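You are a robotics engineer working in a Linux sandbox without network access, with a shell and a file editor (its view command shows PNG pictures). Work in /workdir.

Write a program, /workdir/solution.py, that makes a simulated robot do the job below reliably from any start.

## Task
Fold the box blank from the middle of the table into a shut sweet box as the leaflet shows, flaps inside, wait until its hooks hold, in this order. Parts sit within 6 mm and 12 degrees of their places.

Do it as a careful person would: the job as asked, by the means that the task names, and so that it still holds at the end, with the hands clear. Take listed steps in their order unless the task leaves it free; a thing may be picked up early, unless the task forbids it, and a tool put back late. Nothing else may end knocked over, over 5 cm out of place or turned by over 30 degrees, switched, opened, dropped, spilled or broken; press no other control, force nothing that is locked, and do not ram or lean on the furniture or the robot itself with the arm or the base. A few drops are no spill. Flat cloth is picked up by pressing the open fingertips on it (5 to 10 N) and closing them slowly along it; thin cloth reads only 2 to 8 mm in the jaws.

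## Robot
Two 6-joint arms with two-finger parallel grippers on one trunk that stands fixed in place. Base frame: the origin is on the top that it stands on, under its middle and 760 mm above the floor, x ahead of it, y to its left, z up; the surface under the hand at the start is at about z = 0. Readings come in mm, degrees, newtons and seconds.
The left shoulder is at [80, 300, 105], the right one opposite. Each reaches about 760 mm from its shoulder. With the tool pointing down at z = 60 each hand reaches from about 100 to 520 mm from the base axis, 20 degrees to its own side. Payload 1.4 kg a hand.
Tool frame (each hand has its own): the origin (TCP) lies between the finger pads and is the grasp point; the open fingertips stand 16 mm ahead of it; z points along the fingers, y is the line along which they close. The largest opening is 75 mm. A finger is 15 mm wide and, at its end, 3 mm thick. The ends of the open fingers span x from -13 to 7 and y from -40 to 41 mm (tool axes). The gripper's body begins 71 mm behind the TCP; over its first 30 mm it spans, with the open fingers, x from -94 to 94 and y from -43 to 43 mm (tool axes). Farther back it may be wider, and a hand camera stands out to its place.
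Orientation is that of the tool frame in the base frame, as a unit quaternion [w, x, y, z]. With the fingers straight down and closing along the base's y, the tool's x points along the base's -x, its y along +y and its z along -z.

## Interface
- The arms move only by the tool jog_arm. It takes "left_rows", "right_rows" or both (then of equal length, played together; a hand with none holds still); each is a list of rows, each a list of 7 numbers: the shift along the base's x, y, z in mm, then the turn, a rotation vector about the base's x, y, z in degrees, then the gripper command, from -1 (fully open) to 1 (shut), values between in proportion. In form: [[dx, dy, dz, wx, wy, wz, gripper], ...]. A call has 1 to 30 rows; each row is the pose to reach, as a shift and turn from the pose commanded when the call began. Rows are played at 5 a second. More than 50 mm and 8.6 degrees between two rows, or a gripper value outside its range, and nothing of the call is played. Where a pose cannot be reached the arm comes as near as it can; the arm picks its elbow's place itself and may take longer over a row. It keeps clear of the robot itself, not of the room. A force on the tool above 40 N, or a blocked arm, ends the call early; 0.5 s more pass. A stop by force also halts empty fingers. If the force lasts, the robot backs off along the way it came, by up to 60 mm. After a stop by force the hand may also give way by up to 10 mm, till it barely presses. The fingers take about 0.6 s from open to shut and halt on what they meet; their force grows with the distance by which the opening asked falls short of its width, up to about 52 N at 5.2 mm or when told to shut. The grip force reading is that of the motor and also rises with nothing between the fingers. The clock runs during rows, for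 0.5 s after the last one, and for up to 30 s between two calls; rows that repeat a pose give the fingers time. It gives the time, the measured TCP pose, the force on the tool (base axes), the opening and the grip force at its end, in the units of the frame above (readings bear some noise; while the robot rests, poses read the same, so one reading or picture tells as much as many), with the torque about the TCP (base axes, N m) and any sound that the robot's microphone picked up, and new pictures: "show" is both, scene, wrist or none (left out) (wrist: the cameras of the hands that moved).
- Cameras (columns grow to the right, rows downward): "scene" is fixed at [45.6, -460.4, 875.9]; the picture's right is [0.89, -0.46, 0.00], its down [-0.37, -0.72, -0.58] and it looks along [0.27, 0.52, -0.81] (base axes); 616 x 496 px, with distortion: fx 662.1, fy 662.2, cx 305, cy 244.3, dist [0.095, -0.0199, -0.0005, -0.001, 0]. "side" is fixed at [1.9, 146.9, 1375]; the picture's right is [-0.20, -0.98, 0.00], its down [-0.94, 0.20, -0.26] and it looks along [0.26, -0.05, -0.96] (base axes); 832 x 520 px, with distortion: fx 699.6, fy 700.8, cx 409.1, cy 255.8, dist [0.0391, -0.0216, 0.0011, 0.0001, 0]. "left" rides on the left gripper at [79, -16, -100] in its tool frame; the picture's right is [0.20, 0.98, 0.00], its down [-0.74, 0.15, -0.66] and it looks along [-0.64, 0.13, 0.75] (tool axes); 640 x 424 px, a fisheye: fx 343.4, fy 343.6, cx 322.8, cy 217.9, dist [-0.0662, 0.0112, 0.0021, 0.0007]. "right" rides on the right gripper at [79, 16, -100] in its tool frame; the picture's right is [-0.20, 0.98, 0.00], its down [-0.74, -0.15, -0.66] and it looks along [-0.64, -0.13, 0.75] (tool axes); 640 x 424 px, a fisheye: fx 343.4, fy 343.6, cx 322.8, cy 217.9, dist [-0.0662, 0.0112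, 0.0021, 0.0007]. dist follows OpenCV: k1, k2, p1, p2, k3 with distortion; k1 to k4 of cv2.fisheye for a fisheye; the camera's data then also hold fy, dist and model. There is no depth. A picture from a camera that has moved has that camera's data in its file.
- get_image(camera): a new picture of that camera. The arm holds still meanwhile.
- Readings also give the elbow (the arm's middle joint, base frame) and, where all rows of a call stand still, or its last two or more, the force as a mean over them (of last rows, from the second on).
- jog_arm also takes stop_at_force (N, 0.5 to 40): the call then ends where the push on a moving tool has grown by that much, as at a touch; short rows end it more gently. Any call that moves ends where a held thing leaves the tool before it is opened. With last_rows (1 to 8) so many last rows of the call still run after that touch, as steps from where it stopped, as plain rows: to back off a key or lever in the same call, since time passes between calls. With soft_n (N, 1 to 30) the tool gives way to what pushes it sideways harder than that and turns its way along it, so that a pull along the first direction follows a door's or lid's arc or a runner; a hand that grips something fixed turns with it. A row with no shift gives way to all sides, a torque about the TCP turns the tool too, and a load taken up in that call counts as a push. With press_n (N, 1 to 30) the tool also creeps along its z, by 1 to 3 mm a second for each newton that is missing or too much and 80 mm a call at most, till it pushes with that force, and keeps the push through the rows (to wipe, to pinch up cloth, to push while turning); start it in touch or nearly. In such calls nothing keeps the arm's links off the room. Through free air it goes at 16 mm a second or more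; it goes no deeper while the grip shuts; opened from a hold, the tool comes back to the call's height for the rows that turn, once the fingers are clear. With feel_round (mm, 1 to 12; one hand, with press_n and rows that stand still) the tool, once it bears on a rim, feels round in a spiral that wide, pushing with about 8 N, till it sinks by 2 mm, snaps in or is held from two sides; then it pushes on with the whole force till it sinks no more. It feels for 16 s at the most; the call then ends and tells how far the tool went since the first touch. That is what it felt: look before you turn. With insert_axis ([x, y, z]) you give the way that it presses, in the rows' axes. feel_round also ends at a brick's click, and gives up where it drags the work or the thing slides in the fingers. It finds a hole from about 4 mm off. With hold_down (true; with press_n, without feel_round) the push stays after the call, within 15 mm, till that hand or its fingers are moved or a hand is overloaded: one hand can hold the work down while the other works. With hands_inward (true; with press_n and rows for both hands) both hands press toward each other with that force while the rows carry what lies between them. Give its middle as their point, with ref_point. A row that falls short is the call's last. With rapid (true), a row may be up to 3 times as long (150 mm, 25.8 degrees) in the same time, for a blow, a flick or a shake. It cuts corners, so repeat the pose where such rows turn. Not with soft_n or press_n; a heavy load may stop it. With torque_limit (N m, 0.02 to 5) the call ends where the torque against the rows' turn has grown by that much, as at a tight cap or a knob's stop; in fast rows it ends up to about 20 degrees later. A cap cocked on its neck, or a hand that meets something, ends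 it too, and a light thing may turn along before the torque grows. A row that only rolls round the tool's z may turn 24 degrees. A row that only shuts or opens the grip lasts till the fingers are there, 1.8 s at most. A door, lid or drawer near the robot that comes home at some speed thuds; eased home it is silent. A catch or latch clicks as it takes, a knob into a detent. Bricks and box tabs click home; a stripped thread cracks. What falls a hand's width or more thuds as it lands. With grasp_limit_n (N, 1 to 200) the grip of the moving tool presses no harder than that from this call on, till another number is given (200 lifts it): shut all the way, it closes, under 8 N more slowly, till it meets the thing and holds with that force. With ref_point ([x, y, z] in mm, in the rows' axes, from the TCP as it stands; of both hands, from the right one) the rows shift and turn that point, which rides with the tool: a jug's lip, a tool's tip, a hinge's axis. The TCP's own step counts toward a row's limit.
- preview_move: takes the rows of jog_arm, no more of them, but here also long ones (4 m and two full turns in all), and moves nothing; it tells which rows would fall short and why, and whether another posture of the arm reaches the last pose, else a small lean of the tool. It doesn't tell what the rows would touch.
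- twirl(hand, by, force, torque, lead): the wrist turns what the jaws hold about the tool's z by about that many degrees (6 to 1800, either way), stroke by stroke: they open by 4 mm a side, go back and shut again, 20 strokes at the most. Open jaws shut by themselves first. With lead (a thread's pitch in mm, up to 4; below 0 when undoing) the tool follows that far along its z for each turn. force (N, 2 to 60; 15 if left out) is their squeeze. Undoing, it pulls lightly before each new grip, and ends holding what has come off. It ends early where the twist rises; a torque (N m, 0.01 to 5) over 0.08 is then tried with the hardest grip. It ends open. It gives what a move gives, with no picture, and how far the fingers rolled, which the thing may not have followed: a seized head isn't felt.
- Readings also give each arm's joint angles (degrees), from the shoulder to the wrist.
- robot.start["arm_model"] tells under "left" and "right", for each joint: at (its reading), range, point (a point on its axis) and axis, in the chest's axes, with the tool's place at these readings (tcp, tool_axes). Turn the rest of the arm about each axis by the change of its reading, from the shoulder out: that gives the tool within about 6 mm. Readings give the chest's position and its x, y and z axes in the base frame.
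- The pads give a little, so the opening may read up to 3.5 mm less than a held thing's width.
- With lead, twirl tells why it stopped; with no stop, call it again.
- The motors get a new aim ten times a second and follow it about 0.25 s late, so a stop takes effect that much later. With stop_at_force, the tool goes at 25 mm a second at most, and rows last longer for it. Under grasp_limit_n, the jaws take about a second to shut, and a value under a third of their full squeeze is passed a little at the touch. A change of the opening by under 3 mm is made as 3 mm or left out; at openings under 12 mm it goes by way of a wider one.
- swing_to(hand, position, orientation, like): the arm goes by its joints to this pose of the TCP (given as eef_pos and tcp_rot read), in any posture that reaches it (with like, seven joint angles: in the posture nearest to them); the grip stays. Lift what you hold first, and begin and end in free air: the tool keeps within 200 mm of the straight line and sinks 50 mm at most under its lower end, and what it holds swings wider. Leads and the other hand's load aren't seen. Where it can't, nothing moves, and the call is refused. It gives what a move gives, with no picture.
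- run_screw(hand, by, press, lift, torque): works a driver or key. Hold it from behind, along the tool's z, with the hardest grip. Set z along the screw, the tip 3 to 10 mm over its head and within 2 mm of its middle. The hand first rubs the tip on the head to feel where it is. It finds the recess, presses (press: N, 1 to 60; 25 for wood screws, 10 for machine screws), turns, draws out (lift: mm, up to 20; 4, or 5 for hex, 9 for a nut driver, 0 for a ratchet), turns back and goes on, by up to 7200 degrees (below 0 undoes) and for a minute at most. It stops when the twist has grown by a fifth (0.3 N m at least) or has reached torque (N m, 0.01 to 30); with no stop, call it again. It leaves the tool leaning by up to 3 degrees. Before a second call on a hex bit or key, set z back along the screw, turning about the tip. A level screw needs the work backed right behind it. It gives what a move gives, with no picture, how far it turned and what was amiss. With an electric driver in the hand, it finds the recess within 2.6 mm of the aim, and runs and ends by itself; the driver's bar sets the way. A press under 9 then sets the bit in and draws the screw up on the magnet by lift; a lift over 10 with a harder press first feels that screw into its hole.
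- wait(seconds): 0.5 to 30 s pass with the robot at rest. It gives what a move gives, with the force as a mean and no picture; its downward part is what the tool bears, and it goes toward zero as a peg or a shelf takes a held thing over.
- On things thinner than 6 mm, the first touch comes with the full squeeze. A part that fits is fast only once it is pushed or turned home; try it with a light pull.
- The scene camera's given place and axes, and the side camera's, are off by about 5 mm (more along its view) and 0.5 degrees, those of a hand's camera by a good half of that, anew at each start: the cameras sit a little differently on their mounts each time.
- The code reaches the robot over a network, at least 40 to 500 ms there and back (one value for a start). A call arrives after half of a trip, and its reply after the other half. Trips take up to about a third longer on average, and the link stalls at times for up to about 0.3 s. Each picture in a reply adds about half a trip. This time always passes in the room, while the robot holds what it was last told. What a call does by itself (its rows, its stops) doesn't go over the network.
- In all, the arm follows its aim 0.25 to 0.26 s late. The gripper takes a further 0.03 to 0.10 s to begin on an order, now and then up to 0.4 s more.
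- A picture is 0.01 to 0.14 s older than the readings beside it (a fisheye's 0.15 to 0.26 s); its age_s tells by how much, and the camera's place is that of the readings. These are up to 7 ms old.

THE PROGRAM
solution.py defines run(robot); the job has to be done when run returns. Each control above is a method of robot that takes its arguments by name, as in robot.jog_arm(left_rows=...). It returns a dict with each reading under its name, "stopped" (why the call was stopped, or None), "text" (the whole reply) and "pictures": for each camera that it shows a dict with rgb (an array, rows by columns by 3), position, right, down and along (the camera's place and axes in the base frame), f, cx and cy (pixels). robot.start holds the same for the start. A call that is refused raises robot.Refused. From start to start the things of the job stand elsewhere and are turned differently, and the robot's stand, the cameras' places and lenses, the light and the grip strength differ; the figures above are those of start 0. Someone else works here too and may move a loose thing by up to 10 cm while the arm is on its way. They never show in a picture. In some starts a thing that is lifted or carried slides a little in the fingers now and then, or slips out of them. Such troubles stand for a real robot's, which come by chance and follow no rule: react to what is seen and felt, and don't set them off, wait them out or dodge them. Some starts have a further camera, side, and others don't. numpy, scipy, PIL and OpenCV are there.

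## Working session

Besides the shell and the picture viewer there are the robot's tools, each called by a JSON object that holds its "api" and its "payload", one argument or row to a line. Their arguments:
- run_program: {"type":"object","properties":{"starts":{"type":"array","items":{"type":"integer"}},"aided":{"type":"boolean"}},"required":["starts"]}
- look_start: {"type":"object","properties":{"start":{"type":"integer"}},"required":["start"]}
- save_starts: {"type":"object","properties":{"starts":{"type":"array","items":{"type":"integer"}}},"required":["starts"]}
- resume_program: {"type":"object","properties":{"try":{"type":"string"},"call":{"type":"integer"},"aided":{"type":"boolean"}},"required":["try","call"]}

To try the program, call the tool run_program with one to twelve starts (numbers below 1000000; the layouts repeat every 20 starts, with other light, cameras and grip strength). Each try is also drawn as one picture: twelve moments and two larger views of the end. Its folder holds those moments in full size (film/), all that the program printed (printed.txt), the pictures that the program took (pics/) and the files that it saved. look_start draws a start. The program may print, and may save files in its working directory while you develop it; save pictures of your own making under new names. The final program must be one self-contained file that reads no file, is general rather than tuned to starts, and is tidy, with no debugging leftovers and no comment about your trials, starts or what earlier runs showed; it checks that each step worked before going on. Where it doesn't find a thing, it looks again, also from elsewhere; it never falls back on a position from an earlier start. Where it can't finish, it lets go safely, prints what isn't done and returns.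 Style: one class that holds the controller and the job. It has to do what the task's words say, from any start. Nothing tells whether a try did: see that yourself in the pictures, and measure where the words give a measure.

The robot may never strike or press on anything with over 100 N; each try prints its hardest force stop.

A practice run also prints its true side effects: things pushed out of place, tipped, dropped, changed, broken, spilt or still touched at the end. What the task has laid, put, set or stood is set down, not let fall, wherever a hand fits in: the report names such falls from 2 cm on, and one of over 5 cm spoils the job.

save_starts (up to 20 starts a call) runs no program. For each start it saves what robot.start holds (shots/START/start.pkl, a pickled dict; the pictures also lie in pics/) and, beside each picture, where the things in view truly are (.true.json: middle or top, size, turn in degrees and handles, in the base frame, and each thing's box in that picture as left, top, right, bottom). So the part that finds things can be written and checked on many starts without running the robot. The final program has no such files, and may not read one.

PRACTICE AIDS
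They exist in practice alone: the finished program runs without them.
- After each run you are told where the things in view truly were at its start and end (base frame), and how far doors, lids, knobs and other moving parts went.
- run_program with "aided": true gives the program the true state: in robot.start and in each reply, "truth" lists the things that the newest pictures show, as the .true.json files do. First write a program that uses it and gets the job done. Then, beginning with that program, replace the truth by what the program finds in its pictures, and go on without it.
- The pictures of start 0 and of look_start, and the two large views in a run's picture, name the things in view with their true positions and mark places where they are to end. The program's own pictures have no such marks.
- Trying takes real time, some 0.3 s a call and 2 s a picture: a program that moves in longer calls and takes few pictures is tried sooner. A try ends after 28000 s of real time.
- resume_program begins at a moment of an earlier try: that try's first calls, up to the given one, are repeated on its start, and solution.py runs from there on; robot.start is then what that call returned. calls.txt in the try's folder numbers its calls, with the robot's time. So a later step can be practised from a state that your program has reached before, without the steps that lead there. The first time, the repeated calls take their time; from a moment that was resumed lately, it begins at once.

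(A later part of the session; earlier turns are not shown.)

View /workdir/tmp/leaf.png

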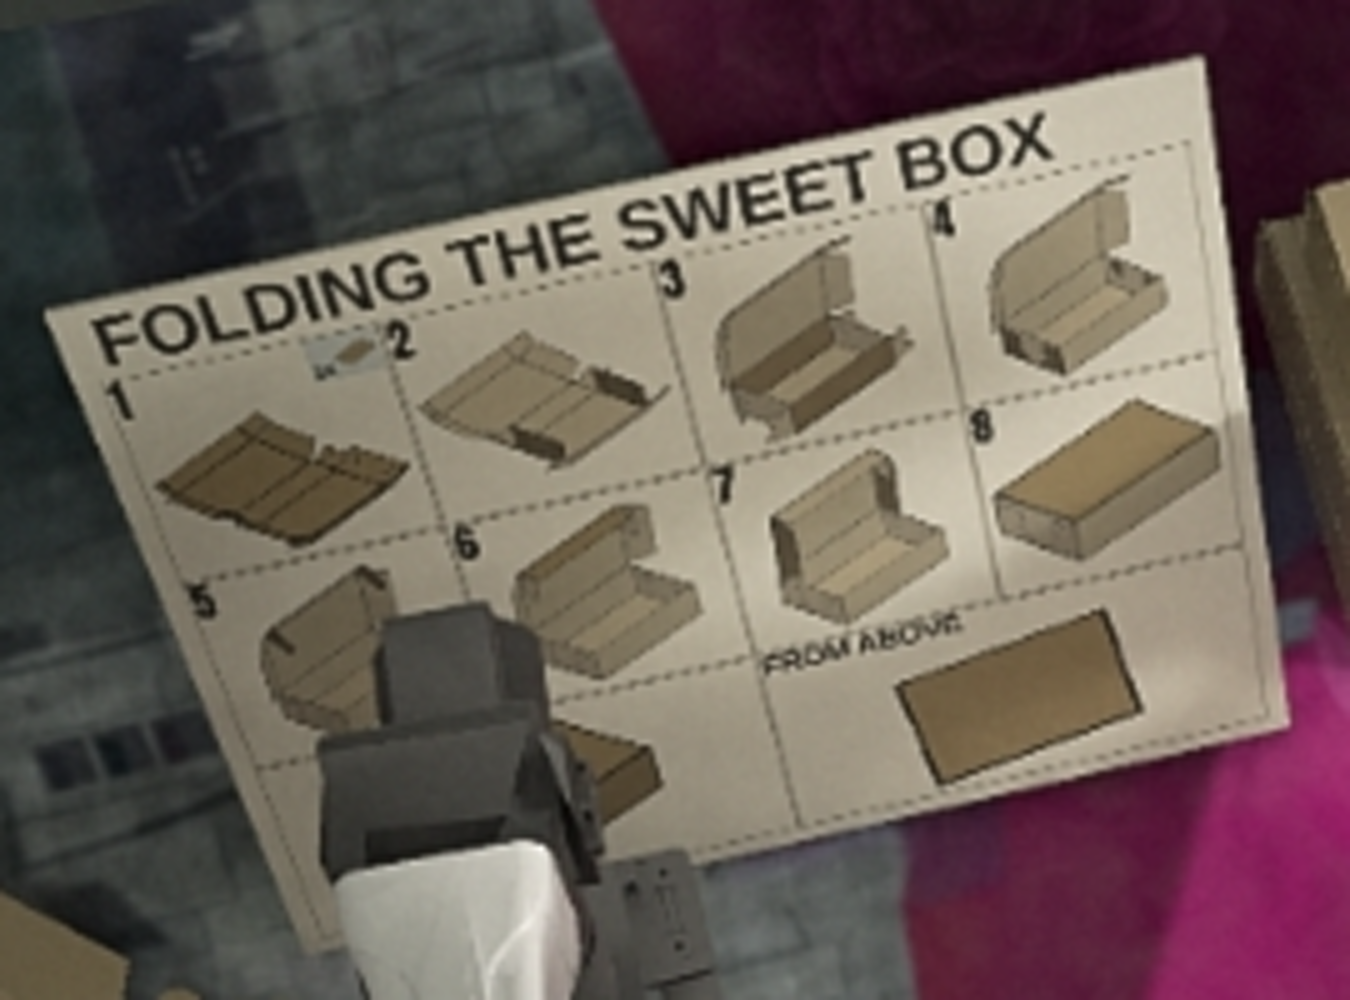

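View /workdir/tmp/blank.png

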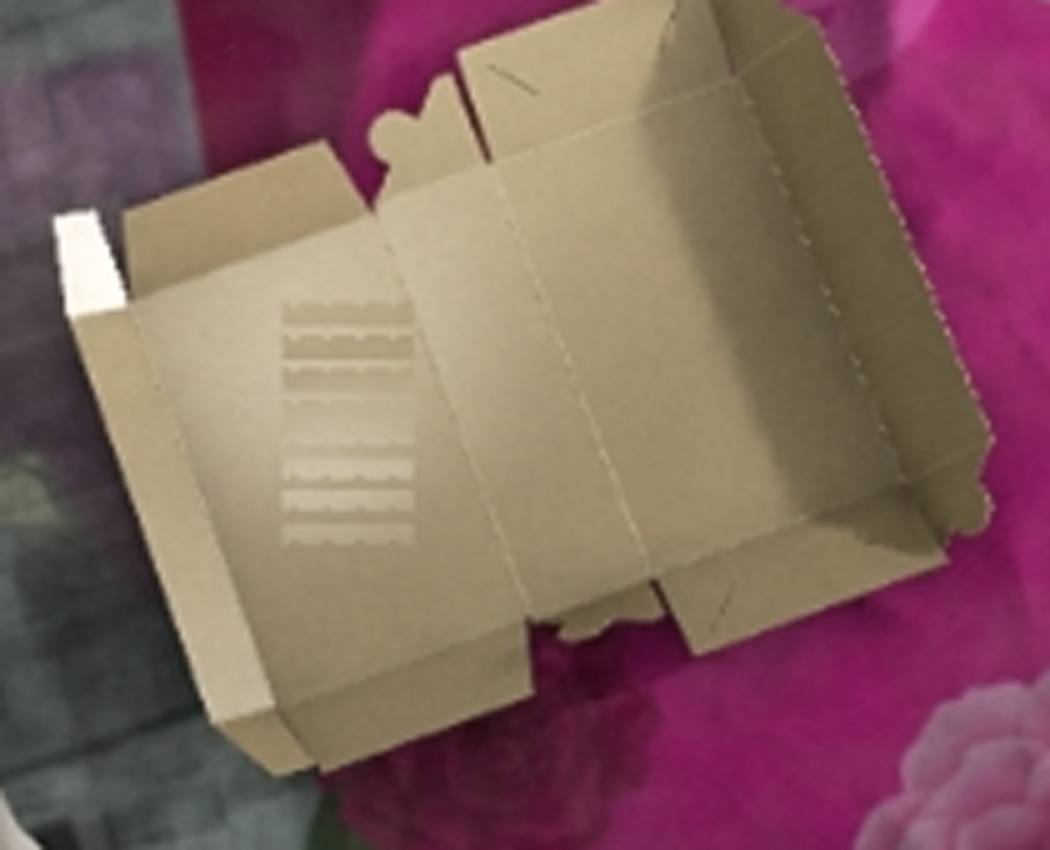

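View /workdir/tmp/blank2.png

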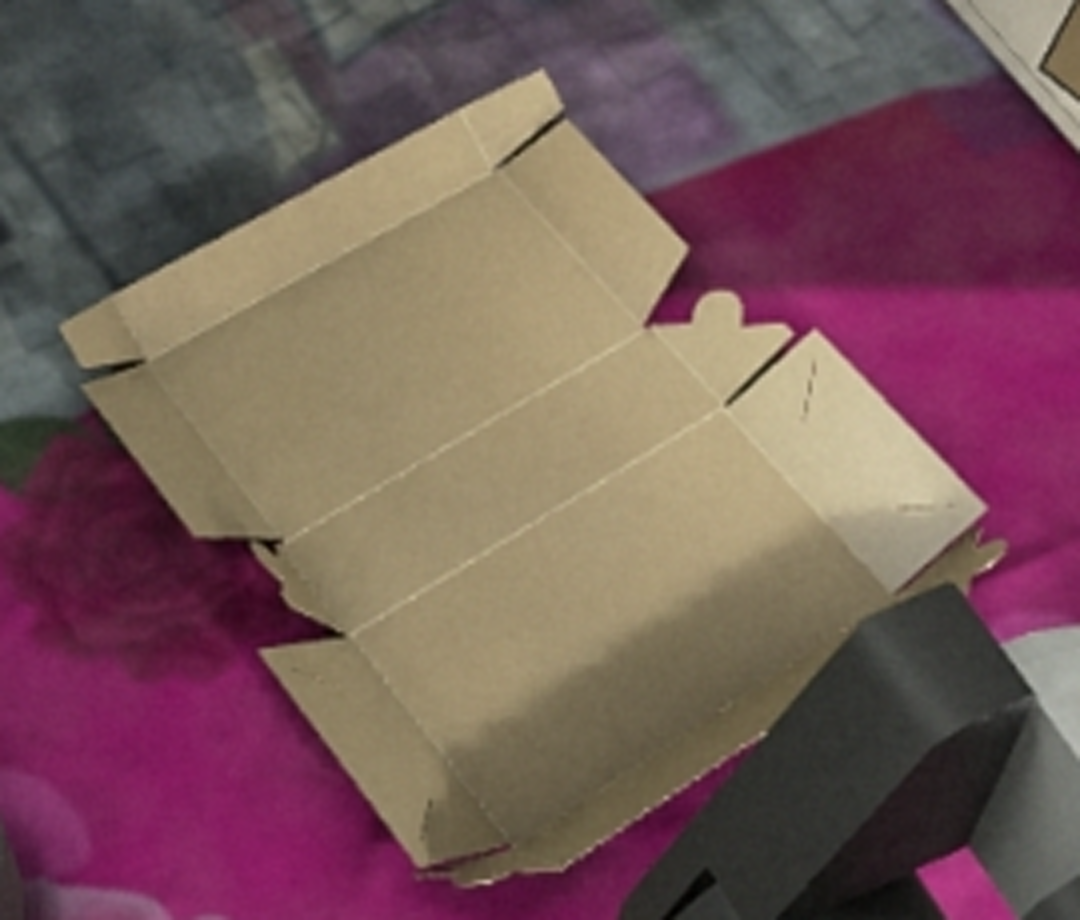

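```bash
cd /workdir; python3 -c "
import cv2, numpy as np, json,pickle
for k in range(2):
    ims=[]
    for i in range(k*10,k*10+9):
        im=cv2.imread(f'shots/{i}/pics/000_scene.png')
        im=cv2.resize(im,(616,496))
        cv2.putText(im,str(i),(10,30),0,1,(0,255,0),2)
        ims.append(im)
    cv2.imwrite(f'tmp/scenes{k}.png',np.vstack([np.hstack(ims[j*3:j*3+3]) for j in range(3)]))
for i in range(20):
    t=json.load(open(f'shots/{i}/pics/000_scene.true.json'))
    s=pickle.load(open(f'shots/{i}/start.pkl','rb'))
    print(i,[ (x['centre'],x['size'],x['yaw']) for x in t['things'] if x['name']=='box blank'], s['scene']['position'] if 'scene' in s else s['pictures']['scene']['position'], 'side' in s, s['chest position'], s['left_eef_pos'], s['right_eef_pos'])
"
```

```text
0 [([290.0, -10.0, 1.0], [108.0, 178.0, 1.0], -81.0), ([392.0, 468.0, 16.0], [108.0, 178.0, 1.0], -130.0)] [  45.6 -460.4  875.9] False [-0.0, -0.2, 105.1] [399.4, 297.9, 115.5] [397.7, -298.3, 130.6]
1 [([290.0, -60.0, 1.0], [108.0, 178.0, 1.0], -81.0), ([392.0, 418.0, 16.0], [108.0, 178.0, 1.0], -130.0), ([377.0, 469.0, 15.0], [108.0, 178.0, 1.0], -134.0)] [ 976.9 -231.7  698. ] False [0.0, -0.1, 105.1] [398.4, 297.5, 131.8] [398.4, -297.9, 130.8]
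2 [([340.0, -10.0, 1.0], [108.0, 178.0, 1.0], -81.0), ([442.0, 468.0, 16.0], [108.0, 178.0, 1.0], -130.0)] [-145.7 -301.   851.4] False [0.0, 0.0, 105.0] [399.5, 298.1, 115.7] [398.4, -298.3, 130.8]
3 [([290.0, -10.0, 1.0], [108.0, 178.0, 1.0], -81.0), ([392.0, 468.0, 16.0], [108.0, 178.0, 1.0], -130.0)] [ 809.  -184.2  912. ] False [-0.0, 0.1, 104.9] [400.0, 297.9, 116.1] [399.0, -298.2, 130.6]
4 [([290.0, -110.0, 1.0], [108.0, 178.0, 1.0], -81.0), ([392.0, 368.0, 16.0], [108.0, 178.0, 1.0], -130.0), ([377.0, 419.0, 15.0], [108.0, 178.0, 1.0], -134.0)] [954.7 -49.3 748.7] False [0.0, 0.1, 104.9] [396.7, 297.7, 131.2] [399.6, -298.4, 130.7]
5 [([290.0, -10.0, 1.0], [108.0, 178.0, 1.0], -81.0), ([392.0, 468.0, 16.0], [108.0, 178.0, 1.0], -130.0)] [  46.6 -469.1  880.4] False [-0.1, -0.0, 105.1] [399.2, 297.9, 126.2] [397.6, -297.9, 131.2]
6 [([290.0, -10.0, 1.0], [108.0, 178.0, 1.0], -81.0), ([392.0, 468.0, 16.0], [108.0, 178.0, 1.0], -130.0)] [ -62.1 -375.9  900.4] False [0.0, 0.1, 104.8] [397.6, 297.8, 132.2] [396.7, -297.9, 131.0]
7 [([290.0, -10.0, 1.0], [108.0, 178.0, 1.0], -81.0), ([392.0, 468.0, 16.0], [108.0, 178.0, 1.0], -130.0)] [-120.2 -509.7  745.2] False [0.1, 0.0, 105.1] [397.2, 297.5, 132.1] [397.9, -297.7, 130.7]
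8 [([290.0, -110.0, 1.0], [108.0, 178.0, 1.0], -81.0), ([392.0, 368.0, 16.0], [108.0, 178.0, 1.0], -130.0), ([377.0, 419.0, 15.0], [108.0, 178.0, 1.0], -134.0)] [ 838.8 -133.5  822.5] False [-0.0, 0.0, 105.2] [398.7, 297.5, 131.7] [399.0, -297.9, 130.9]
9 [([290.0, -10.0, 1.0], [108.0, 178.0, 1.0], -81.0), ([392.0, 468.0, 16.0], [108.0, 178.0, 1.0], -130.0)] [  13.6 -453.2  863.3] False [0.2, 0.1, 104.8] [398.5, 297.6, 131.1] [397.9, -298.5, 130.7]
10 [([290.0, -10.0, 1.0], [108.0, 178.0, 1.0], -81.0), ([392.0, 468.0, 16.0], [108.0, 178.0, 1.0], -130.0)] [ 714.  -405.9  818.6] False [0.2, 0.1, 105.0] [398.7, 297.8, 125.7] [397.5, -297.7, 130.9]
11 [([290.0, -10.0, 1.0], [108.0, 178.0, 1.0], -81.0), ([392.0, 468.0, 16.0], [108.0, 178.0, 1.0], -130.0)] [-366.5 -785.4  799.4] False [0.1, 0.2, 104.8] [397.7, 297.8, 132.2] [397.3, -298.0, 131.2]
12 [([340.0, -60.0, 1.0], [108.0, 178.0, 1.0], -81.0), ([442.0, 418.0, 16.0], [108.0, 178.0, 1.0], -130.0)] [-197.2 -545.8 1130. ] False [-0.2, -0.1, 105.1] [398.3, 297.9, 125.6] [399.0, -298.2, 130.4]
13 [([290.0, -110.0, 1.0], [108.0, 178.0, 1.0], -81.0), ([392.0, 368.0, 16.0], [108.0, 178.0, 1.0], -130.0), ([377.0, 419.0, 15.0], [108.0, 178.0, 1.0], -134.0)] [834.8 299.  742.8] False [0.1, 0.1, 104.9] [398.5, 297.7, 131.4] [397.7, -298.0, 131.0]
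14 [([340.0, -10.0, 1.0], [108.0, 178.0, 1.0], -81.0), ([442.0, 468.0, 16.0], [108.0, 178.0, 1.0], -130.0)] [ -35.2 -461.   817.6] False [-0.1, -0.0, 104.9] [397.7, 297.9, 131.6] [398.0, -298.0, 130.7]
15 [([290.0, -10.0, 1.0], [108.0, 178.0, 1.0], -81.0), ([392.0, 468.0, 16.0], [108.0, 178.0, 1.0], -130.0)] [ -16.9 -459.2  856.3] False [0.0, 0.2, 104.9] [397.4, 298.0, 132.5] [397.4, -297.8, 130.9]
16 [([340.0, -10.0, 1.0], [108.0, 178.0, 1.0], -81.0), ([442.0, 468.0, 16.0], [108.0, 178.0, 1.0], -130.0)] [-189.9 -484.5 1172.9] False [-0.0, -0.0, 104.9] [397.8, 297.8, 131.2] [397.9, -297.6, 130.8]
17 [([290.0, -10.0, 1.0], [108.0, 178.0, 1.0], -81.0), ([392.0, 468.0, 16.0], [108.0, 178.0, 1.0], -130.0)] [ 927.  -408.4  634.2] False [-0.2, -0.2, 105.0] [399.6, 297.9, 109.0] [399.8, -298.1, 130.2]
18 [([290.0, -10.0, 1.0], [108.0, 178.0, 1.0], -81.0), ([392.0, 468.0, 16.0], [108.0, 178.0, 1.0], -130.0)] [ -58.6 -412.5  866.6] False [0.0, 0.2, 104.9] [398.4, 297.8, 131.3] [397.7, -297.8, 130.8]
19 [([290.0, -10.0, 1.0], [108.0, 178.0, 1.0], -81.0), ([392.0, 468.0, 16.0], [108.0, 178.0, 1.0], -130.0)] [928.  -24.2 804.6] False [0.0, -0.1, 105.0] [396.9, 298.0, 131.2] [398.0, -298.0, 130.9]
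```

View /workdir/tmp/scenes0.png

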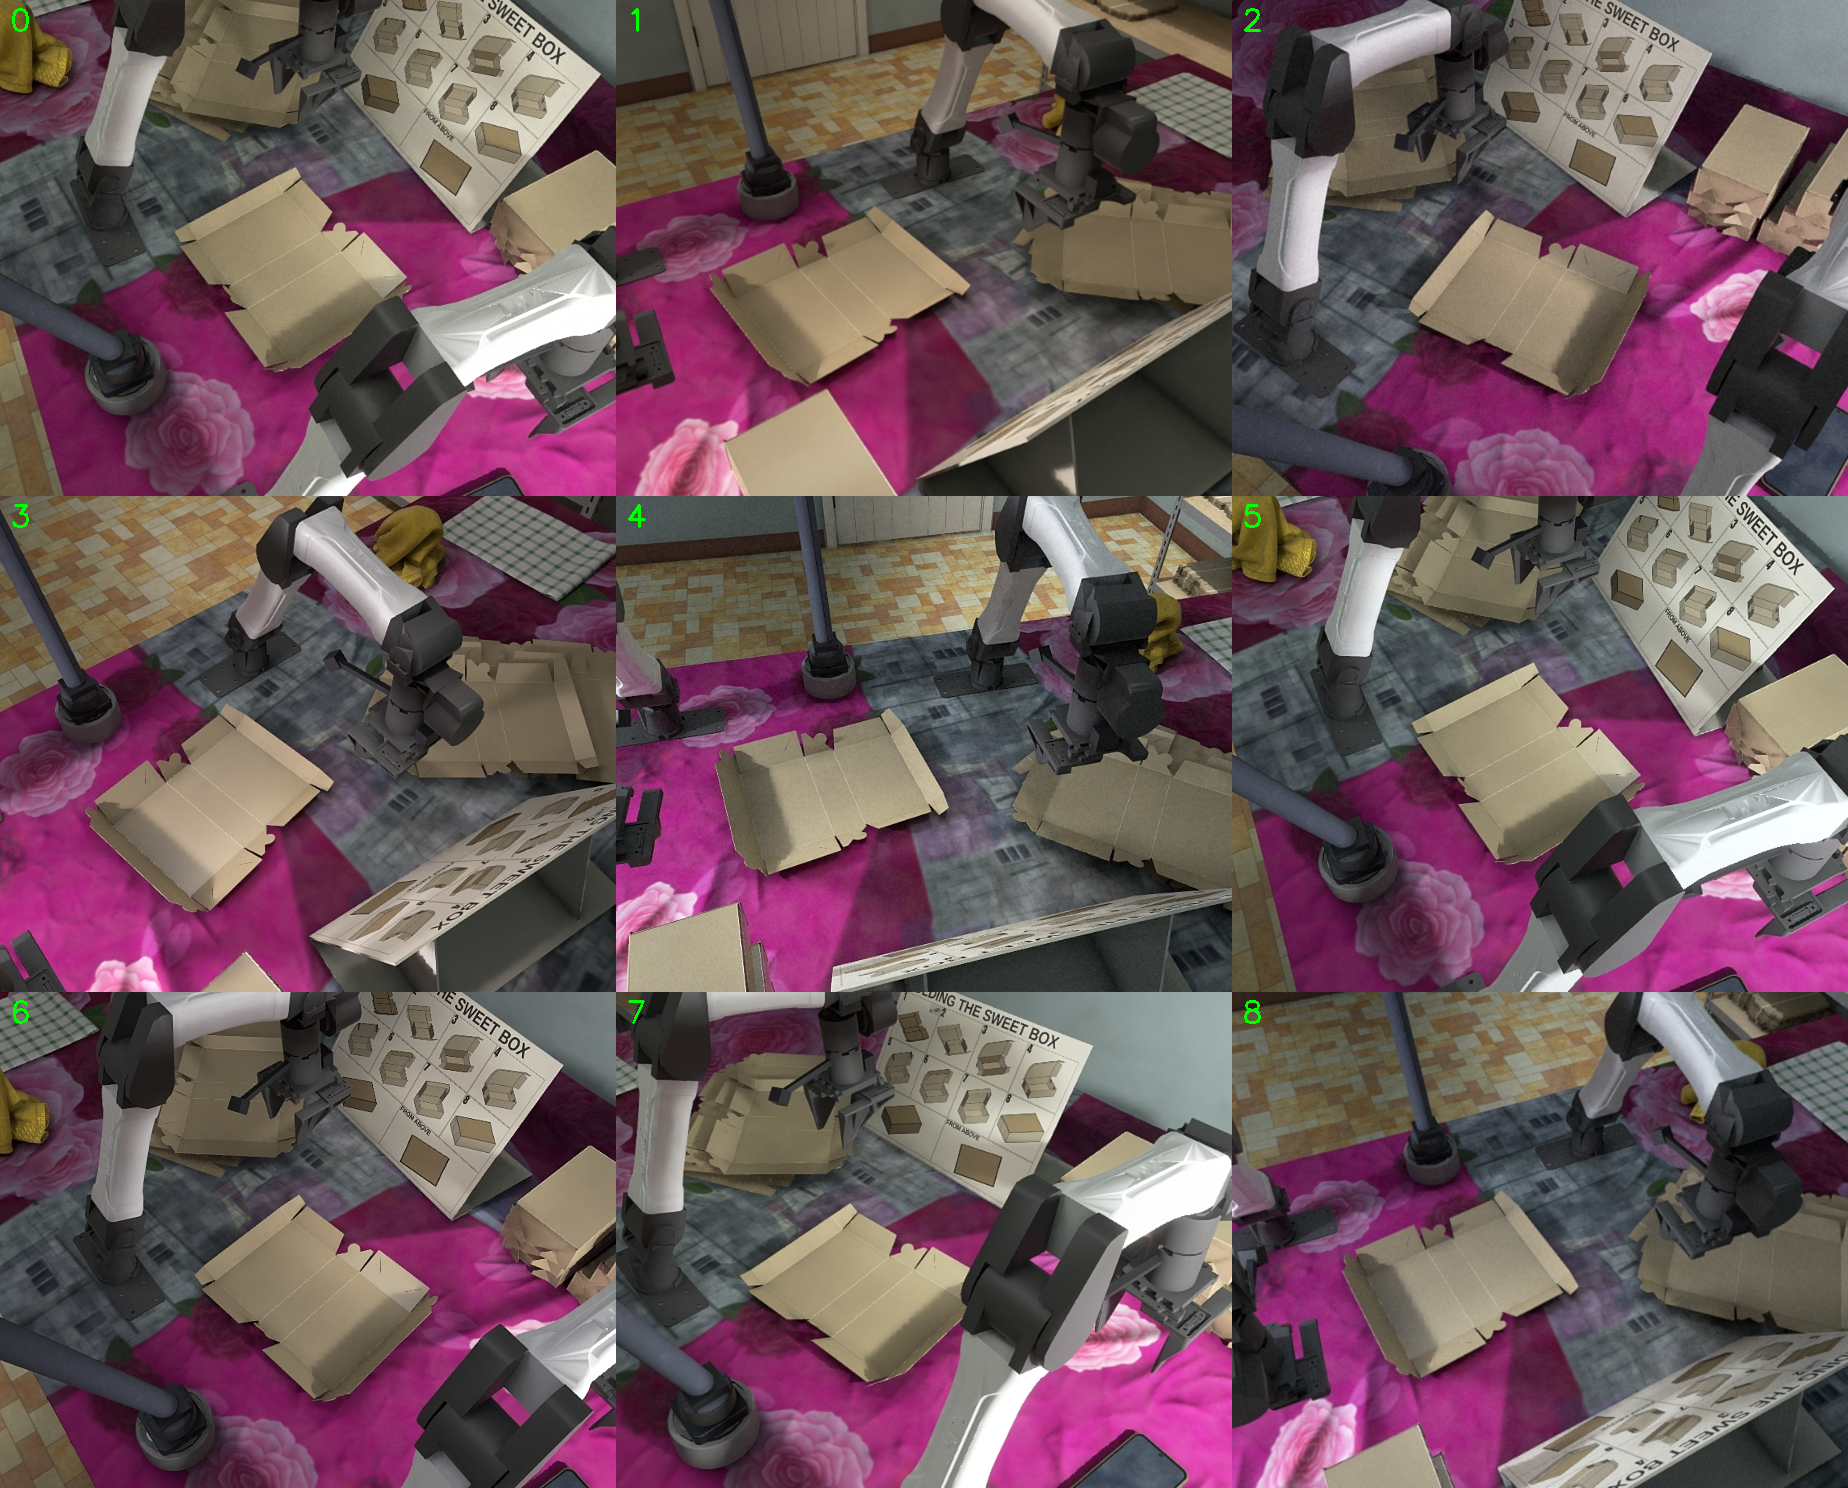

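```bash
cd /workdir; cat > solution.py <<'EOF'
import numpy as np, os, sys, json
from scipy.spatial.transform import Rotation as Rot

def R_of(q): return Rot.from_quat([q[1],q[2],q[3],q[0]])
DOWN=Rot.from_matrix(np.diag([-1.,1,-1]))
def run(robot):
    print(os.getcwd(), os.listdir('.'), os.path.exists('/workdir/tmp'))
    print([k for k in robot.start], dir(robot))
    s=robot.start
    cmd={h:(np.array(s[h+'_eef_pos']),R_of(s[h+'_tcp_rot'])) for h in('left','right')}
    def go(h,p,R,g=-1,show='wrist'):
        p0,R0=cmd[h]; p=np.array(p,float)
        rv=(R*R0.inv()).as_rotvec(degrees=True)
        n=int(max(np.ceil(np.linalg.norm(p-p0)/30),np.ceil(np.linalg.norm(rv)/7),1))
        rows=[list((p-p0)*(i/n))+list(rv*(i/n))+[g] for i in range(1,n+1)]
        rows+= [rows[-1]]*2
        r=robot.jog_arm(**{h+'_rows':rows},show=show)
        cmd[h]=(p,R)
        print(r['text'])
        return r
    E=lambda z=0,y=0,x=0: Rot.from_euler('z',z,degrees=True)*Rot.from_euler('y',y,degrees=True)*Rot.from_euler('x',x,degrees=True)*DOWN
    go('left',[400,300,220],E())
    r=go('left',[400,200,220],E(0,10))
    go('left',[380,150,160],E(0,0))
    go('left',[420,150,200],E(0,-10))
    go('left',[300,120,200],E(0,20))
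    r=go('left',[300,100,130],E(0,20),show='both')
    go('left',[330,300,220],E(0,0))
    go('right',[330,-50,200],E(0,20))
    go('right',[330,-30,100],E(0,20))
    go('right',[330,-30,100],E(0,20),g=1)
    go('right',[400,-270,220],E(0,0),g=1)
    r=go('right',[440,-270,220],E(0,0),g=1,show='both')
    print(json.dumps(r.get('truth')))
EOF
```

```text
(no output)
```

{"api": "run_program", "payload": {
  "starts": [0],
  "aided": true
}}

```text
start 0: the program ran to its end; ended at 24 s after 12 calls; force stops 0; side effects: none; picture: runs/002_start0/film.png
truly, at the start (base frame, mm): box blank middle [290.0, -10.0, 1.0], turned -81.0 degrees; far front hook tab middle [426.0, 342.0, 26.0], turned to 20.0 degrees (shut 90.0, open 0.0); far lid corner tab middle [359.0, 224.0, 14.0], turned to 16.0 degrees (shut 90.0, open 0.0); far front hook tab middle [355.0, 400.0, 12.0], turned to -0.0 degrees (shut 90.0, open 0.0); far end wall middle [478.0, 396.0, 25.0], turned to 22.0 degrees (shut 90.0, open 0.0); front wall middle [342.0, 408.0, 20.0], turned to 13.0 degrees (shut 90.0, open 0.0); near lid corner tab middle [343.0, 399.0, 3.0], turned to 0.0 degrees (shut 90.0, open 0.0); near lid corner tab middle [334.0, 395.0, 2.0], turned to 0.0 degrees (shut 90.0, open 0.0); near lid corner tab middle [337.0, 410.0, 4.0], turned to 0.0 degrees (shut 90.0, open 0.0); mobile phone middle [311.0, -378.0, 5.0], turned -93.0 degrees; far lid side flap middle [367.0, 161.0, 11.0], turned to 33.9 degrees (shut 90.0, open 0.0); near lid corner tab middle [300.0, 392.0, 1.0], turned to 0.0 degrees (shut 90.0, open 0.0); tuck flap middle [256.0, 210.0, 9.0], turned to 34.0 degrees (shut 90.0, open 0.0); box blank middle [392.0, 468.0, 16.0], turned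 -130.0 degrees; near lid side flap middle [603.0, -261.0, 139.0], turned to 88.7 degrees (shut 90.0, open 0.0); front wall middle [322.0, 462.0, 14.0], turned to -0.0 degrees (shut 90.0, open 0.0)
truly, at the end (base frame, mm): box blank middle [290.0, -10.0, 1.0], turned -81.0 degrees; near lid side flap middle [599.0, -431.0, 138.0], turned to 88.7 degrees (shut 90.0, open 0.0); front wall middle [342.0, 408.0, 20.0], turned to 13.0 degrees (shut 90.0, open 0.0); far front hook tab middle [355.0, 400.0, 12.0], turned to -0.0 degrees (shut 90.0, open 0.0); near lid corner tab middle [337.0, 410.0, 4.0], turned to 0.0 degrees (shut 90.0, open 0.0); near lid corner tab middle [343.0, 399.0, 3.0], turned to 0.0 degrees (shut 90.0, open 0.0); near lid corner tab middle [334.0, 395.0, 2.0], turned to 0.0 degrees (shut 90.0, open 0.0); near lid corner tab middle [300.0, 392.0, 1.0], turned to 0.0 degrees (shut 90.0, open 0.0); front wall middle [322.0, 462.0, 14.0], turned to -0.0 degrees (shut 90.0, open 0.0); near front hook tab middle [264.0, 478.0, 30.0], turned to 36.0 degrees (shut 90.0, open 0.0); far front hook tab middle [426.0, 342.0, 26.0], turned to 20.0 degrees (shut 90.0, open 0.0); box blank middle [392.0, 468.0, 16.0], turned -130.0 degrees; front wall middle [283.0, 481.0, 12.0], turned to -0.1 degrees (shut 90.0, open 0.0); tuck flap middle [271.0, 478.0, 2.0], turned to 0.0 degrees (shut 90.0, open 0.0); tuck flap middle [670.0, -504.0, 143.0], turned to 91.0 degrees (shut 90.0, open 0.0); tuck flap middle [252.0, 484.0, 1.0], turned to 0.0 degrees (shut 90.0, open 0.0)
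truly, parts that move: far front hook tab turns from 90 (shut) to 0 (open) degrees: 20 at the start, 20 to 20 on the way, 20 at the end; far lid corner tab turns from 90 (shut) to 0 (open) degrees: 16 at the start, 16 to 16 on the way, 16 at the end; far front hook tab turns from 90 (shut) to 0 (open) degrees: -0 at the start, -0 to -0 on the way, -0 at the end; far end wall turns from 90 (shut) to 0 (open) degrees: 22 at the start, 22 to 22 on the way, 22 at the end; front wall turns from 90 (shut) to 0 (open) degrees: 13 at the start, 13 to 13 on the way, 13 at the end; near lid corner tab turns from 90 (shut) to 0 (open) degrees: 0 at the start, 0 to 0 on the way, 0 at the end; near lid corner tab turns from 90 (shut) to 0 (open) degrees: 0 at the start, 0 to 0 on the way, 0 at the end; near lid corner tab turns from 90 (shut) to 0 (open) degrees: 0 at the start, 0 to 0 on the way, 0 at the end
 12.0], "now": -0.0, "shut_open": [90.0, 0.0]}, {"name": "near lid corner tab", "centre": [337.0, 410.0, 4.0], "handles": [[347.0, 398.0, 4.0]], "moves": "turns", "axis": [-0.82, -0.57, 0.0], "pivot": [327.0, 426.0, 4.0], "now": 0.0, "shut_open": [90.0, 0.0]}, {"name": "near lid corner tab", "centre": [343.0, 399.0, 3.0], "handles": [[353.0, 387.0, 3.0]], "moves": "turns", "axis": [-0.8, -0.6, 0.0], "pivot": [333.0, 414.0, 3.0], "now": 0.0, "shut_open": [90.0, 0.0]}, {"name": "near lid corner tab", "centre": [334.0, 395.0, 2.0], "handles": [[344.0, 384.0, 2.0]], "moves": "turns", "axis": [-0.79, -0.62, 0.0], "pivot": [323.0, 410.0, 2.0], "now": 0.0, "shut_open": [90.0, 0.0]}, {"name": "near lid corner tab", "centre": [300.0, 392.0, 1.0], "handles": [[309.0, 379.0, 1.0]], "moves": "turns", "axis": [-0.88, -0.48, 0.0], "pivot": [292.0, 409.0, 1.0], "now": 0.0, "shut_open": [90.0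, 0.0]}, {"name": "front wall", "centre": [322.0, 462.0, 14.0], "handles": [[309.0, 449.0, 14.0]], "moves": "turns", "axis": [-0.72, 0.69, 0.0], "pivot": [339.0, 480.0, 14.0], "now": -0.0, "shut_open": [90.0, 0.0]}, {"name": "near front hook tab", "centre": [264.0, 478.0, 30.0], "handles": [[254.0, 486.0, 40.0]], "moves": "turns", "axis": [0.63, 0.75, -0.21], "pivot": [272.0, 465.0, 20.0], "now": 36.0, "shut_open": [90.0, 0.0]}, {"name": "far front hook tab", "centre": [426.0, 342.0, 26.0], "handles": [[437.0, 331.0, 32.0]], "moves": "turns", "axis": [-0.63, -0.75, 0.21], "pivot": [411.0, 349.0, 20.0], "now": 20.0, "shut_open": [90.0, 0.0]}, {"name": "box blank", "centre": [392.0, 468.0, 16.0], "size": [108.0, 178.0, 1.0], "yaw": -130.0, "tilt": 1, "foot_top_z": [14.0, 17.0]}, {"name": "front wall", "centre": [283.0, 481.0, 12.0], "handles": [[269.0, 469.0, 12.0]], "moves": "turns", "axis": [-0.64, 0.77, 0.0], "pivot": [303.0, 498.0, 13.0], "now": -0.1, "shut_open": [90.0, 0.0]}, {"name": "tuck flap", "centre": [271.0, 478.0, 2.0], "handles": [[264.0, 473.0, 2.0]], "moves": "turns", "axis": [-0.62, 0.79, 0.0], "pivot": [283.0, 487.0, 2.0], "now": 0.0, "shut_open": [90.0, 0.0]}, {"name": "tuck flap", "centre": [670.0, -504.0, 143.0], "handles": [[670.0, -504.0, 134.0]], "moves": "turns", "axis": [0.97, -0.26, 0.0], "pivot": [671.0, -503.0, 158.0], "now": 91.0, "shut_open": [90.0, 0.0]}, {"name": "tuck flap", "centre": [252.0, 484.0, 1.0], "handles": [[244.0, 480.0, 1.0]], "moves": "turns", "axis": [-0.48, 0.88, 0.0], "pivot": [266.0, 491.0, 1.0], "now": 0.0, "shut_open": [90.0, 0.0]}]
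```

```bash
cd /workdir; ls -R runs/002_start0 | head -80; head -c 3000 runs/002_start0/printed.txt; cat runs/002_start0/calls.txt | cut -c1-200
```

```text
runs/002_start0:
calls.txt
film
film.png
pics
printed.txt
solution.py

runs/002_start0/film:
00_0s.png
01_6s.png
02_6s.png
03_10s.png
04_10s.png
05_17s.png
06_17s.png
07_22s.png
08_22s.png
09_23s.png
10_23s.png
11_24s.png

runs/002_start0/pics:
000_left.json
000_left.png
000_right.json
000_right.png
000_scene.json
000_scene.png
000_side.json
000_side.png
001_left.json
001_left.png
002_left.json
002_left.png
003_left.json
003_left.png
004_left.json
004_left.png
006_left.json
006_left.png
007_left.json
007_left.png
007_scene.json
007_scene.png
008_left.json
008_left.png
009_right.json
009_right.png
010_right.json
010_right.png
012_right.json
012_right.png
013_right.json
013_right.png
015_right.json
015_right.png
015_scene.json
015_scene.png
/workdir/runs/002_start0 ['.link', 'solution.py', 'printed.txt', 'pics'] True
['stopped', 'text', 't', 'left_eef_pos', 'left_tcp_rot', 'left_force', 'left_wrist_torque', 'left_width', 'left_finger_force', 'left_joint angles', 'left_elbow', 'right_eef_pos', 'right_tcp_rot', 'right_force', 'right_wrist_torque', 'right_width', 'right_finger_force', 'right_joint angles', 'right_elbow', 'chest position', 'chest axes', 'truth', 'pictures', 'arm_model'] ['Refused', '__class__', '__delattr__', '__dict__', '__dir__', '__doc__', '__eq__', '__firstlineno__', '__format__', '__ge__', '__getattr__', '__getattribute__', '__getstate__', '__gt__', '__hash__', '__init__', '__init_subclass__', '__le__', '__lt__', '__module__', '__ne__', '__new__', '__reduce__', '__reduce_ex__', '__repr__', '__setattr__', '__sizeof__', '__static_attributes__', '__str__', '__subclasshook__', '__weakref__', '_answer',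 '_n', 'start']
t: 1.1
left_eef_pos: [405.8, 297.9, 152.9]
left_tcp_rot: [0.016, -0.001, 1.0, -0.002]
left_force: [-4.5, -0.4, -3.1]
left_wrist_torque: [0.0, -0.23, -0.02]
left_width: 74.9
left_finger_force: 0.1
left_joint angles: [0.2, 25.9, 0.0, 66.0, 86.3, 89.8, 0.3]
left_elbow: [195.1, 298.8, 342.9]
left hand out of reach, approached as far as the arm can: row 2 (row 2: joint 4 at its end (1 is at the shoulder); short by 14.0 mm and 0.0 degrees)
right_eef_pos: [397.7, -298.3, 130.6]
right_tcp_rot: [0.0, 0.002, 1.0, 0.002]
right_force: [-0.2, -0.2, 0.4]
right_wrist_torque: [0.01, -0.04, 0.0]
right_width: 74.9
right_finger_force: 0.0
right_joint angles: [0.2, 24.9, 0.0, 72.9, 82.3, 89.8, 0.4]
right_elbow: [190.8, -300.1, 344.9]
left joints allow a turn about the tool's z of: [120.0, -120.0]
chest position: [-0.0, -0.2, 105.1]
chest axes: [[1.0, 0.0, 0.0], [0.0, 1.0, 0.0], [0.0, 0.0, 1.0]]
t: 2.2
left_eef_pos: [404.0, 293.9, 151.4]
left_tcp_rot: [0.012, 0.0, 1.0, -0.002]
left_force: [3.5, 0.0, 1.0]
left_wrist_torque: [-0.02, -0.16, -0.02]
left_width: 74.9
left_finger_force: 0.1
left_joint angles: [0.8, 25.8, 0.0, 66.6, 86.2, 89.8, 0.8]
left_elbow: [194.9, 298.2, 342.9]
left hand out of reach, approached as far as the arm can: row 1 (row 1: joint 4 at its end (1 is at the shoulder); short by 20.0 mm and 2.0 degrees)
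right_eef_pos: [397.7, -298.3, 130.6]
right_tcp_rot: [0.0, 0.002, 1.0, 0.002]
right_force: [0.6, -0.3, 0.0]
right_wrist_torque: [0.01, 0.02, 0.0]
right_width: 74.9
right_finger_force: 0.1
right_joint angles: [0.2, 24.9, 0.0, 72.9, 82.3, 89.8, 0.4]
right_elbow: [190.8, -300.1, 344.9]
left joints allow a turn about the tool's z of: [120.0, -120.0]
chest position: [-0.0, -0.2, 105.1]
chest axes: [[1.0, 0.0, 0.0], [0.0, 1.0, 0.0], [0.0, 0.0, 1.0]]
t: 4.2
left_eef_pos: [377.9, 243.5, 92.6]
left_tcp_rot: [0.089, 0.002, 0.996, -0.003]
left_force: [1.8, -0.7, 1.0]
left_mean force: [2.68, -0.62, 0.88]
left_wrist_torque: [-0.01, 0.01, -0.01]
left_width: 74.9
left_finger_force: 0.0
left_joint angles: [9.5, 11.5, 0.0, 98.4, 60.0, 91.3, 9.1]
left_elbow: [132.1, 287.8, 364.1 1.1 s jog_arm
2 2.2 s jog_arm
3 4.2 s jog_arm
4 5.9 s jog_arm
5 8.2 s jog_arm
6 10.2 s jog_arm
7 13.2 s jog_arm
8 14.6 s jog_arm
9 16.7 s jog_arm
10 18.6 s jog_arm
11 21.9 s jog_arm
12 23.3 s jog_arm
```

View /workdir/runs/002_start0/film.png

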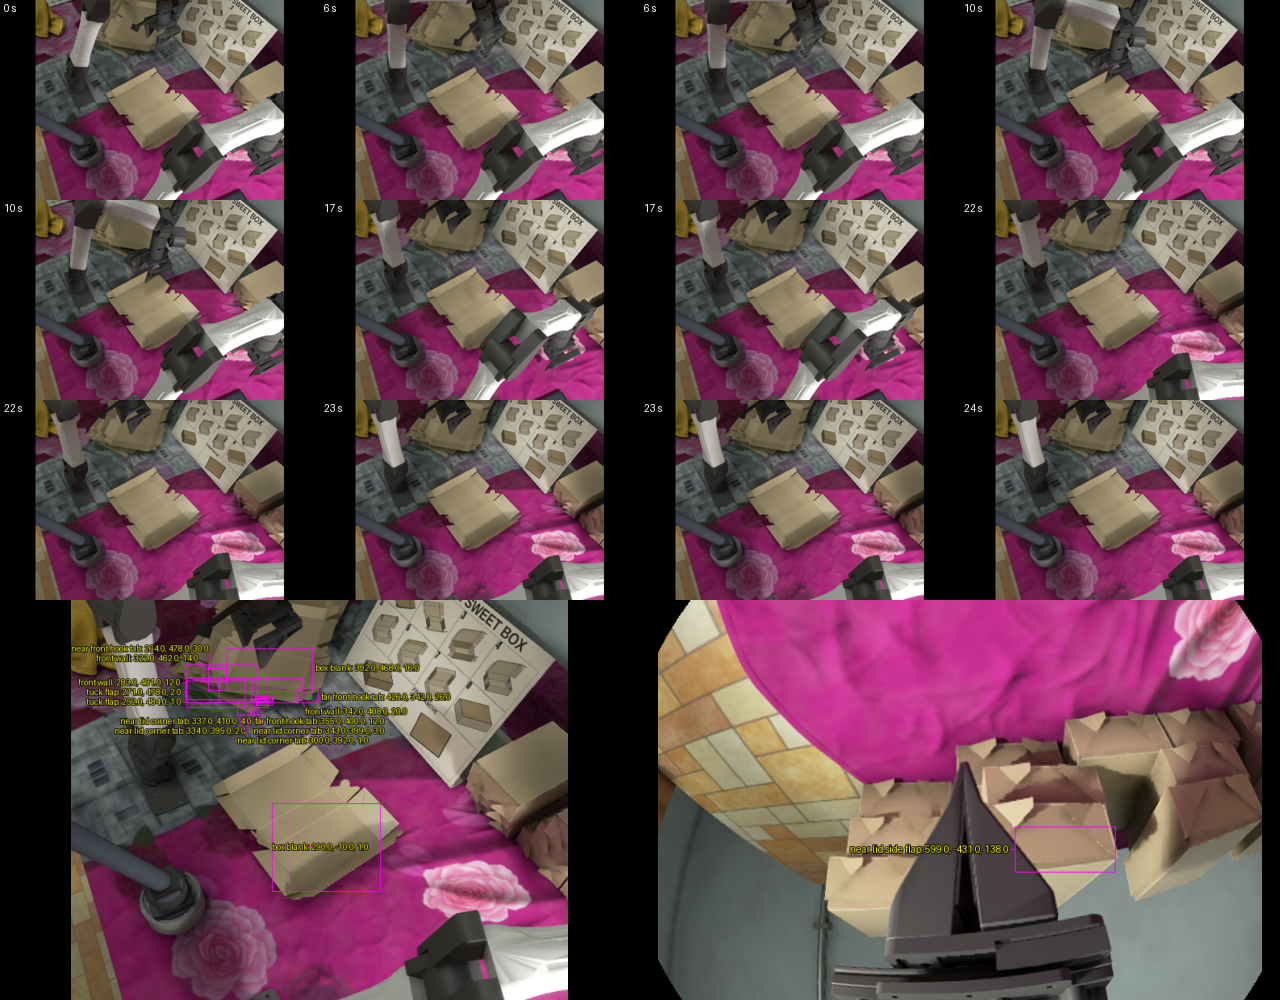

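```bash
cd /workdir; mkdir -p dev; cat > dev/kin.py <<'EOF'
import numpy as np
from scipy.spatial.transform import Rotation as Rot
def R_of(q): return Rot.from_quat([q[1],q[2],q[3],q[0]]).as_matrix()
def rv(v): return Rot.from_rotvec(np.radians(v)).as_matrix()
def rvec(R): return Rot.from_matrix(R).as_rotvec(degrees=True)
def Rx(a): return rv([a,0,0])
def Ry(a): return rv([0,a,0])
def Rz(a): return rv([0,0,a])
DOWN=np.diag([-1.,1,-1])
def unit(v):
    v=np.array(v,float); return v/np.linalg.norm(v)
def frame(z,y):
    z=unit(z); y=np.array(y,float); y=unit(y-z*(y@z)); return np.column_stack([np.cross(y,z),y,z])
def axrot(a,t):
    x,y,z=a; K=np.array([[0,-z,y],[z,0,-x],[-y,x,0]])
    return np.eye(3)+np.sin(t)*K+(1-np.cos(t))*K@K
class Arm:
    J=[0,1,3,4,5,6]
    def __init__(s,start,h):
        m=start['arm_model'][h]; c=np.array(start['chest position'])
        s.at=np.array(m['at'])[s.J]; s.rng=np.array(m['range'])[s.J]
        s.pt=np.array(m['point'])[s.J]+c
        s.ax=np.array([unit(m['axis'][j]) for j in s.J])
        s.tcp=np.array(m['tcp'])+c
        U,_,V=np.linalg.svd(np.array(m['tool_axes']).T); s.R0=U@V
    def fk(s,q,full=False):
        R=np.eye(3); t=np.zeros(3); P=[];A=[]
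        for i in range(6):
            P.append(R@s.pt[i]+t); A.append(R@s.ax[i])
            Ri=axrot(s.ax[i],np.radians(q[i]-s.at[i]))
            t=R@(s.pt[i]-Ri@s.pt[i])+t; R=R@Ri
        p=R@s.tcp+t
        if full: return p,R@s.R0,np.array(P),np.array(A)
        return p,R@s.R0
    def ik(s,p,R,q0=None,it=40,clip=True):
        q=np.array(s.at if q0 is None else q0,float)
        for _ in range(it):
            pp,RR,P,A=s.fk(q,True)
            e=np.r_[p-pp,150*np.radians(rvec(R@RR.T))]
            if np.abs(e).max()<0.02: break
            Jm=np.vstack([np.cross(A,pp-P).T,150*A.T])
            d=np.degrees(np.linalg.solve(Jm.T@Jm+25*np.eye(6),Jm.T@e))
            d*=min(1,25/np.abs(d).max())
            q=q+d
            if clip: q=np.clip(q,s.rng[:,0],s.rng[:,1])
        return q,np.linalg.norm(e)
    def margin(s,q): return np.minimum(q-s.rng[:,0],s.rng[:,1]-q)
EOF
cat > dev/ctl.py <<'EOF'
import numpy as np, json, pickle
from kin import *
H=('left','right')
class Ctl:
    def __init__(s,robot,cmd=None):
        s.r=robot; s.last=robot.start
        st=robot.start if 'arm_model' in robot.start else pickle.load(open('/workdir/shots/0/start.pkl','rb'))
        s.arm={h:Arm(st,h) for h in H}
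        s.p={h:np.array(s.last[h+'_eef_pos']) for h in H}
        s.R={h:R_of(s.last[h+'_tcp_rot']) for h in H}
        s.g={h:-1.0 if s.last[h+'_width']>70 else 1-2*s.last[h+'_width']/75 for h in H}
        s.n=0; s.log=[]
    def go(s,speed=30,turn=7,hold=1,show='none',note='',**kw):
        """kw: left=[(p,R,g),...] way points"""
        paths={h:kw.pop(h) for h in H if h in kw}
        paths={h:([w] if isinstance(w,tuple) else w) for h,w in paths.items()}
        cur={h:(s.p[h],s.R[h],s.g[h]) for h in paths}
        seq={h:[] for h in paths}
        for k in range(max(len(w) for w in paths.values())):
            tg={}
            n=1
            for h,w in paths.items():
                x=list(w[min(k,len(w)-1)])+[None]*2
                tg[h]=(cur[h][0] if x[0] is None else np.array(x[0],float),cur[h][1] if x[1] is None else x[1],cur[h][2] if x[2] is None else x[2])
                n=max(n,int(np.ceil(np.linalg.norm(tg[h][0]-cur[h][0])/speed)),int(np.ceil(np.linalg.norm(rvec(tg[h][1]@cur[h][1].T))/turn)))
            for h in paths:
                d=rvec(tg[h][1]@cur[h][1].T)
                for i in range(1,n+1):
                    f=i/n
                    seq[h].append((cur[h][0]+f*(tg[h][0]-cur[h][0]),rv(d*f)@cur[h][1],cur[h][2]+f*(tg[h][2]-cur[h][2])))
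                cur[h]=tg[h]
        for h in paths:
            seq[h]+=[seq[h][-1]]*hold
            q=np.array(s.last[h+'_joint angles'])[Arm.J]
            for p,R,g in seq[h]:
                q,e=s.arm[h].ik(p,R,q)
                if e>1 or s.arm[h].margin(q).min()<1.0:
                    raise RuntimeError(f'unreachable {note} {h} {p.round()} {q.round()} {e}')
        N=len(next(iter(seq.values())))
        for a in range(0,N,30):
            args={}
            for h in paths:
                args[h+'_rows']=[[*map(float,p-s.p[h]),*map(float,rvec(R@s.R[h].T)),float(np.clip(g,-1,1))] for p,R,g in seq[h][a:a+30]]
            r=s.r.jog_arm(**args,show=show if a+30>=N else 'none',**kw)
            for h in paths: s.p[h],s.R[h],s.g[h]=seq[h][min(a+29,N-1)]
            s.got(r,note,paths)
        return r
    def got(s,r,note='',hands=H):
        s.last=r; s.n+=1
        t=f"#{s.n} t={r['t']} {note}"
        for h in hands:
            t+=f" | {h[0]} cmd {s.p[h].round(1)} err {(np.array(r[h+'_eef_pos'])-s.p[h]).round(1)} {rvec(R_of(r[h+'_tcp_rot'])@s.R[h].T).round(1)} F {r[h+'_force']} w {r[h+'_width']}"
        print(t)
        if r['stopped']: print('   STOPPED',r['stopped'])
        for l in r['text'].split('\n'):
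            if not (l.startswith(('t:','left_','right_','chest')) or 'joints allow' in l): print('    >',l[:300])
        s.log.append({k:v for k,v in r.items() if k!='pictures'}|{'note':note,'cmd':{h:(s.p[h],s.R[h],s.g[h]) for h in H},'pics':{c:{a:b for a,b in p.items() if a!='rgb'} for c,p in (r.get('pictures') or {}).items()}})
        pickle.dump(s.log,open('log.pkl','wb'))
        if 'truth' in r: s.truth(r)
    def truth(s,r):
        out=[]
        for x in r['truth']:
            c=x['centre']
            if c[1]<290 and c[0]<520 and c[1]>-300:
                out.append(f"{x['name']} {x['now']}" if 'now' in x else f"{x['name']} {c} {x['yaw']} t{x['tilt']}")
        if out: print('    T:','; '.join(out))
EOF
cat > solution.py <<'EOF'
import sys; sys.path.insert(0,'/workdir/dev')
from ctl import *
def run(robot):
    c=Ctl(robot)
    c.go(left=([440,250,170],Ry(-20)@DOWN),show='wrist')
    c.go(left=([450,180,200],Rz(10)@Ry(-25)@DOWN),show='wrist')
    c.go(left=([470,200,140],Rz(10)@Ry(-15)@DOWN),show='wrist')
    c.go(left=([470,100,140],Rz(10)@Ry(-15)@DOWN),show='wrist')
    c.go(left=([490,100,210],Rz(10)@Ry(-25)@DOWN),show='wrist')
    c.go(left=([490,200,210],Rz(10)@Ry(-25)@DOWN),show='wrist')
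    c.go(left=([330,130,120],DOWN),show='wrist')
    c.go(left=([260,100,100],DOWN),show='wrist')
    c.go(left=([330,250,120],DOWN))
    c.go(right=([330,-30,120],DOWN),show='wrist')
    c.go(right=([300,-10,60],DOWN),show='wrist')
    c.go(right=([200,-30,60],DOWN),show='wrist')
    c.go(right=([200,-30,60],DOWN,1),show='wrist')
    print(json.dumps(c.last.get('truth')))
    print(robot.get_image(camera='scene').keys())
    c.got(robot.wait(seconds=1))
EOF
```

```text
(no output)
```

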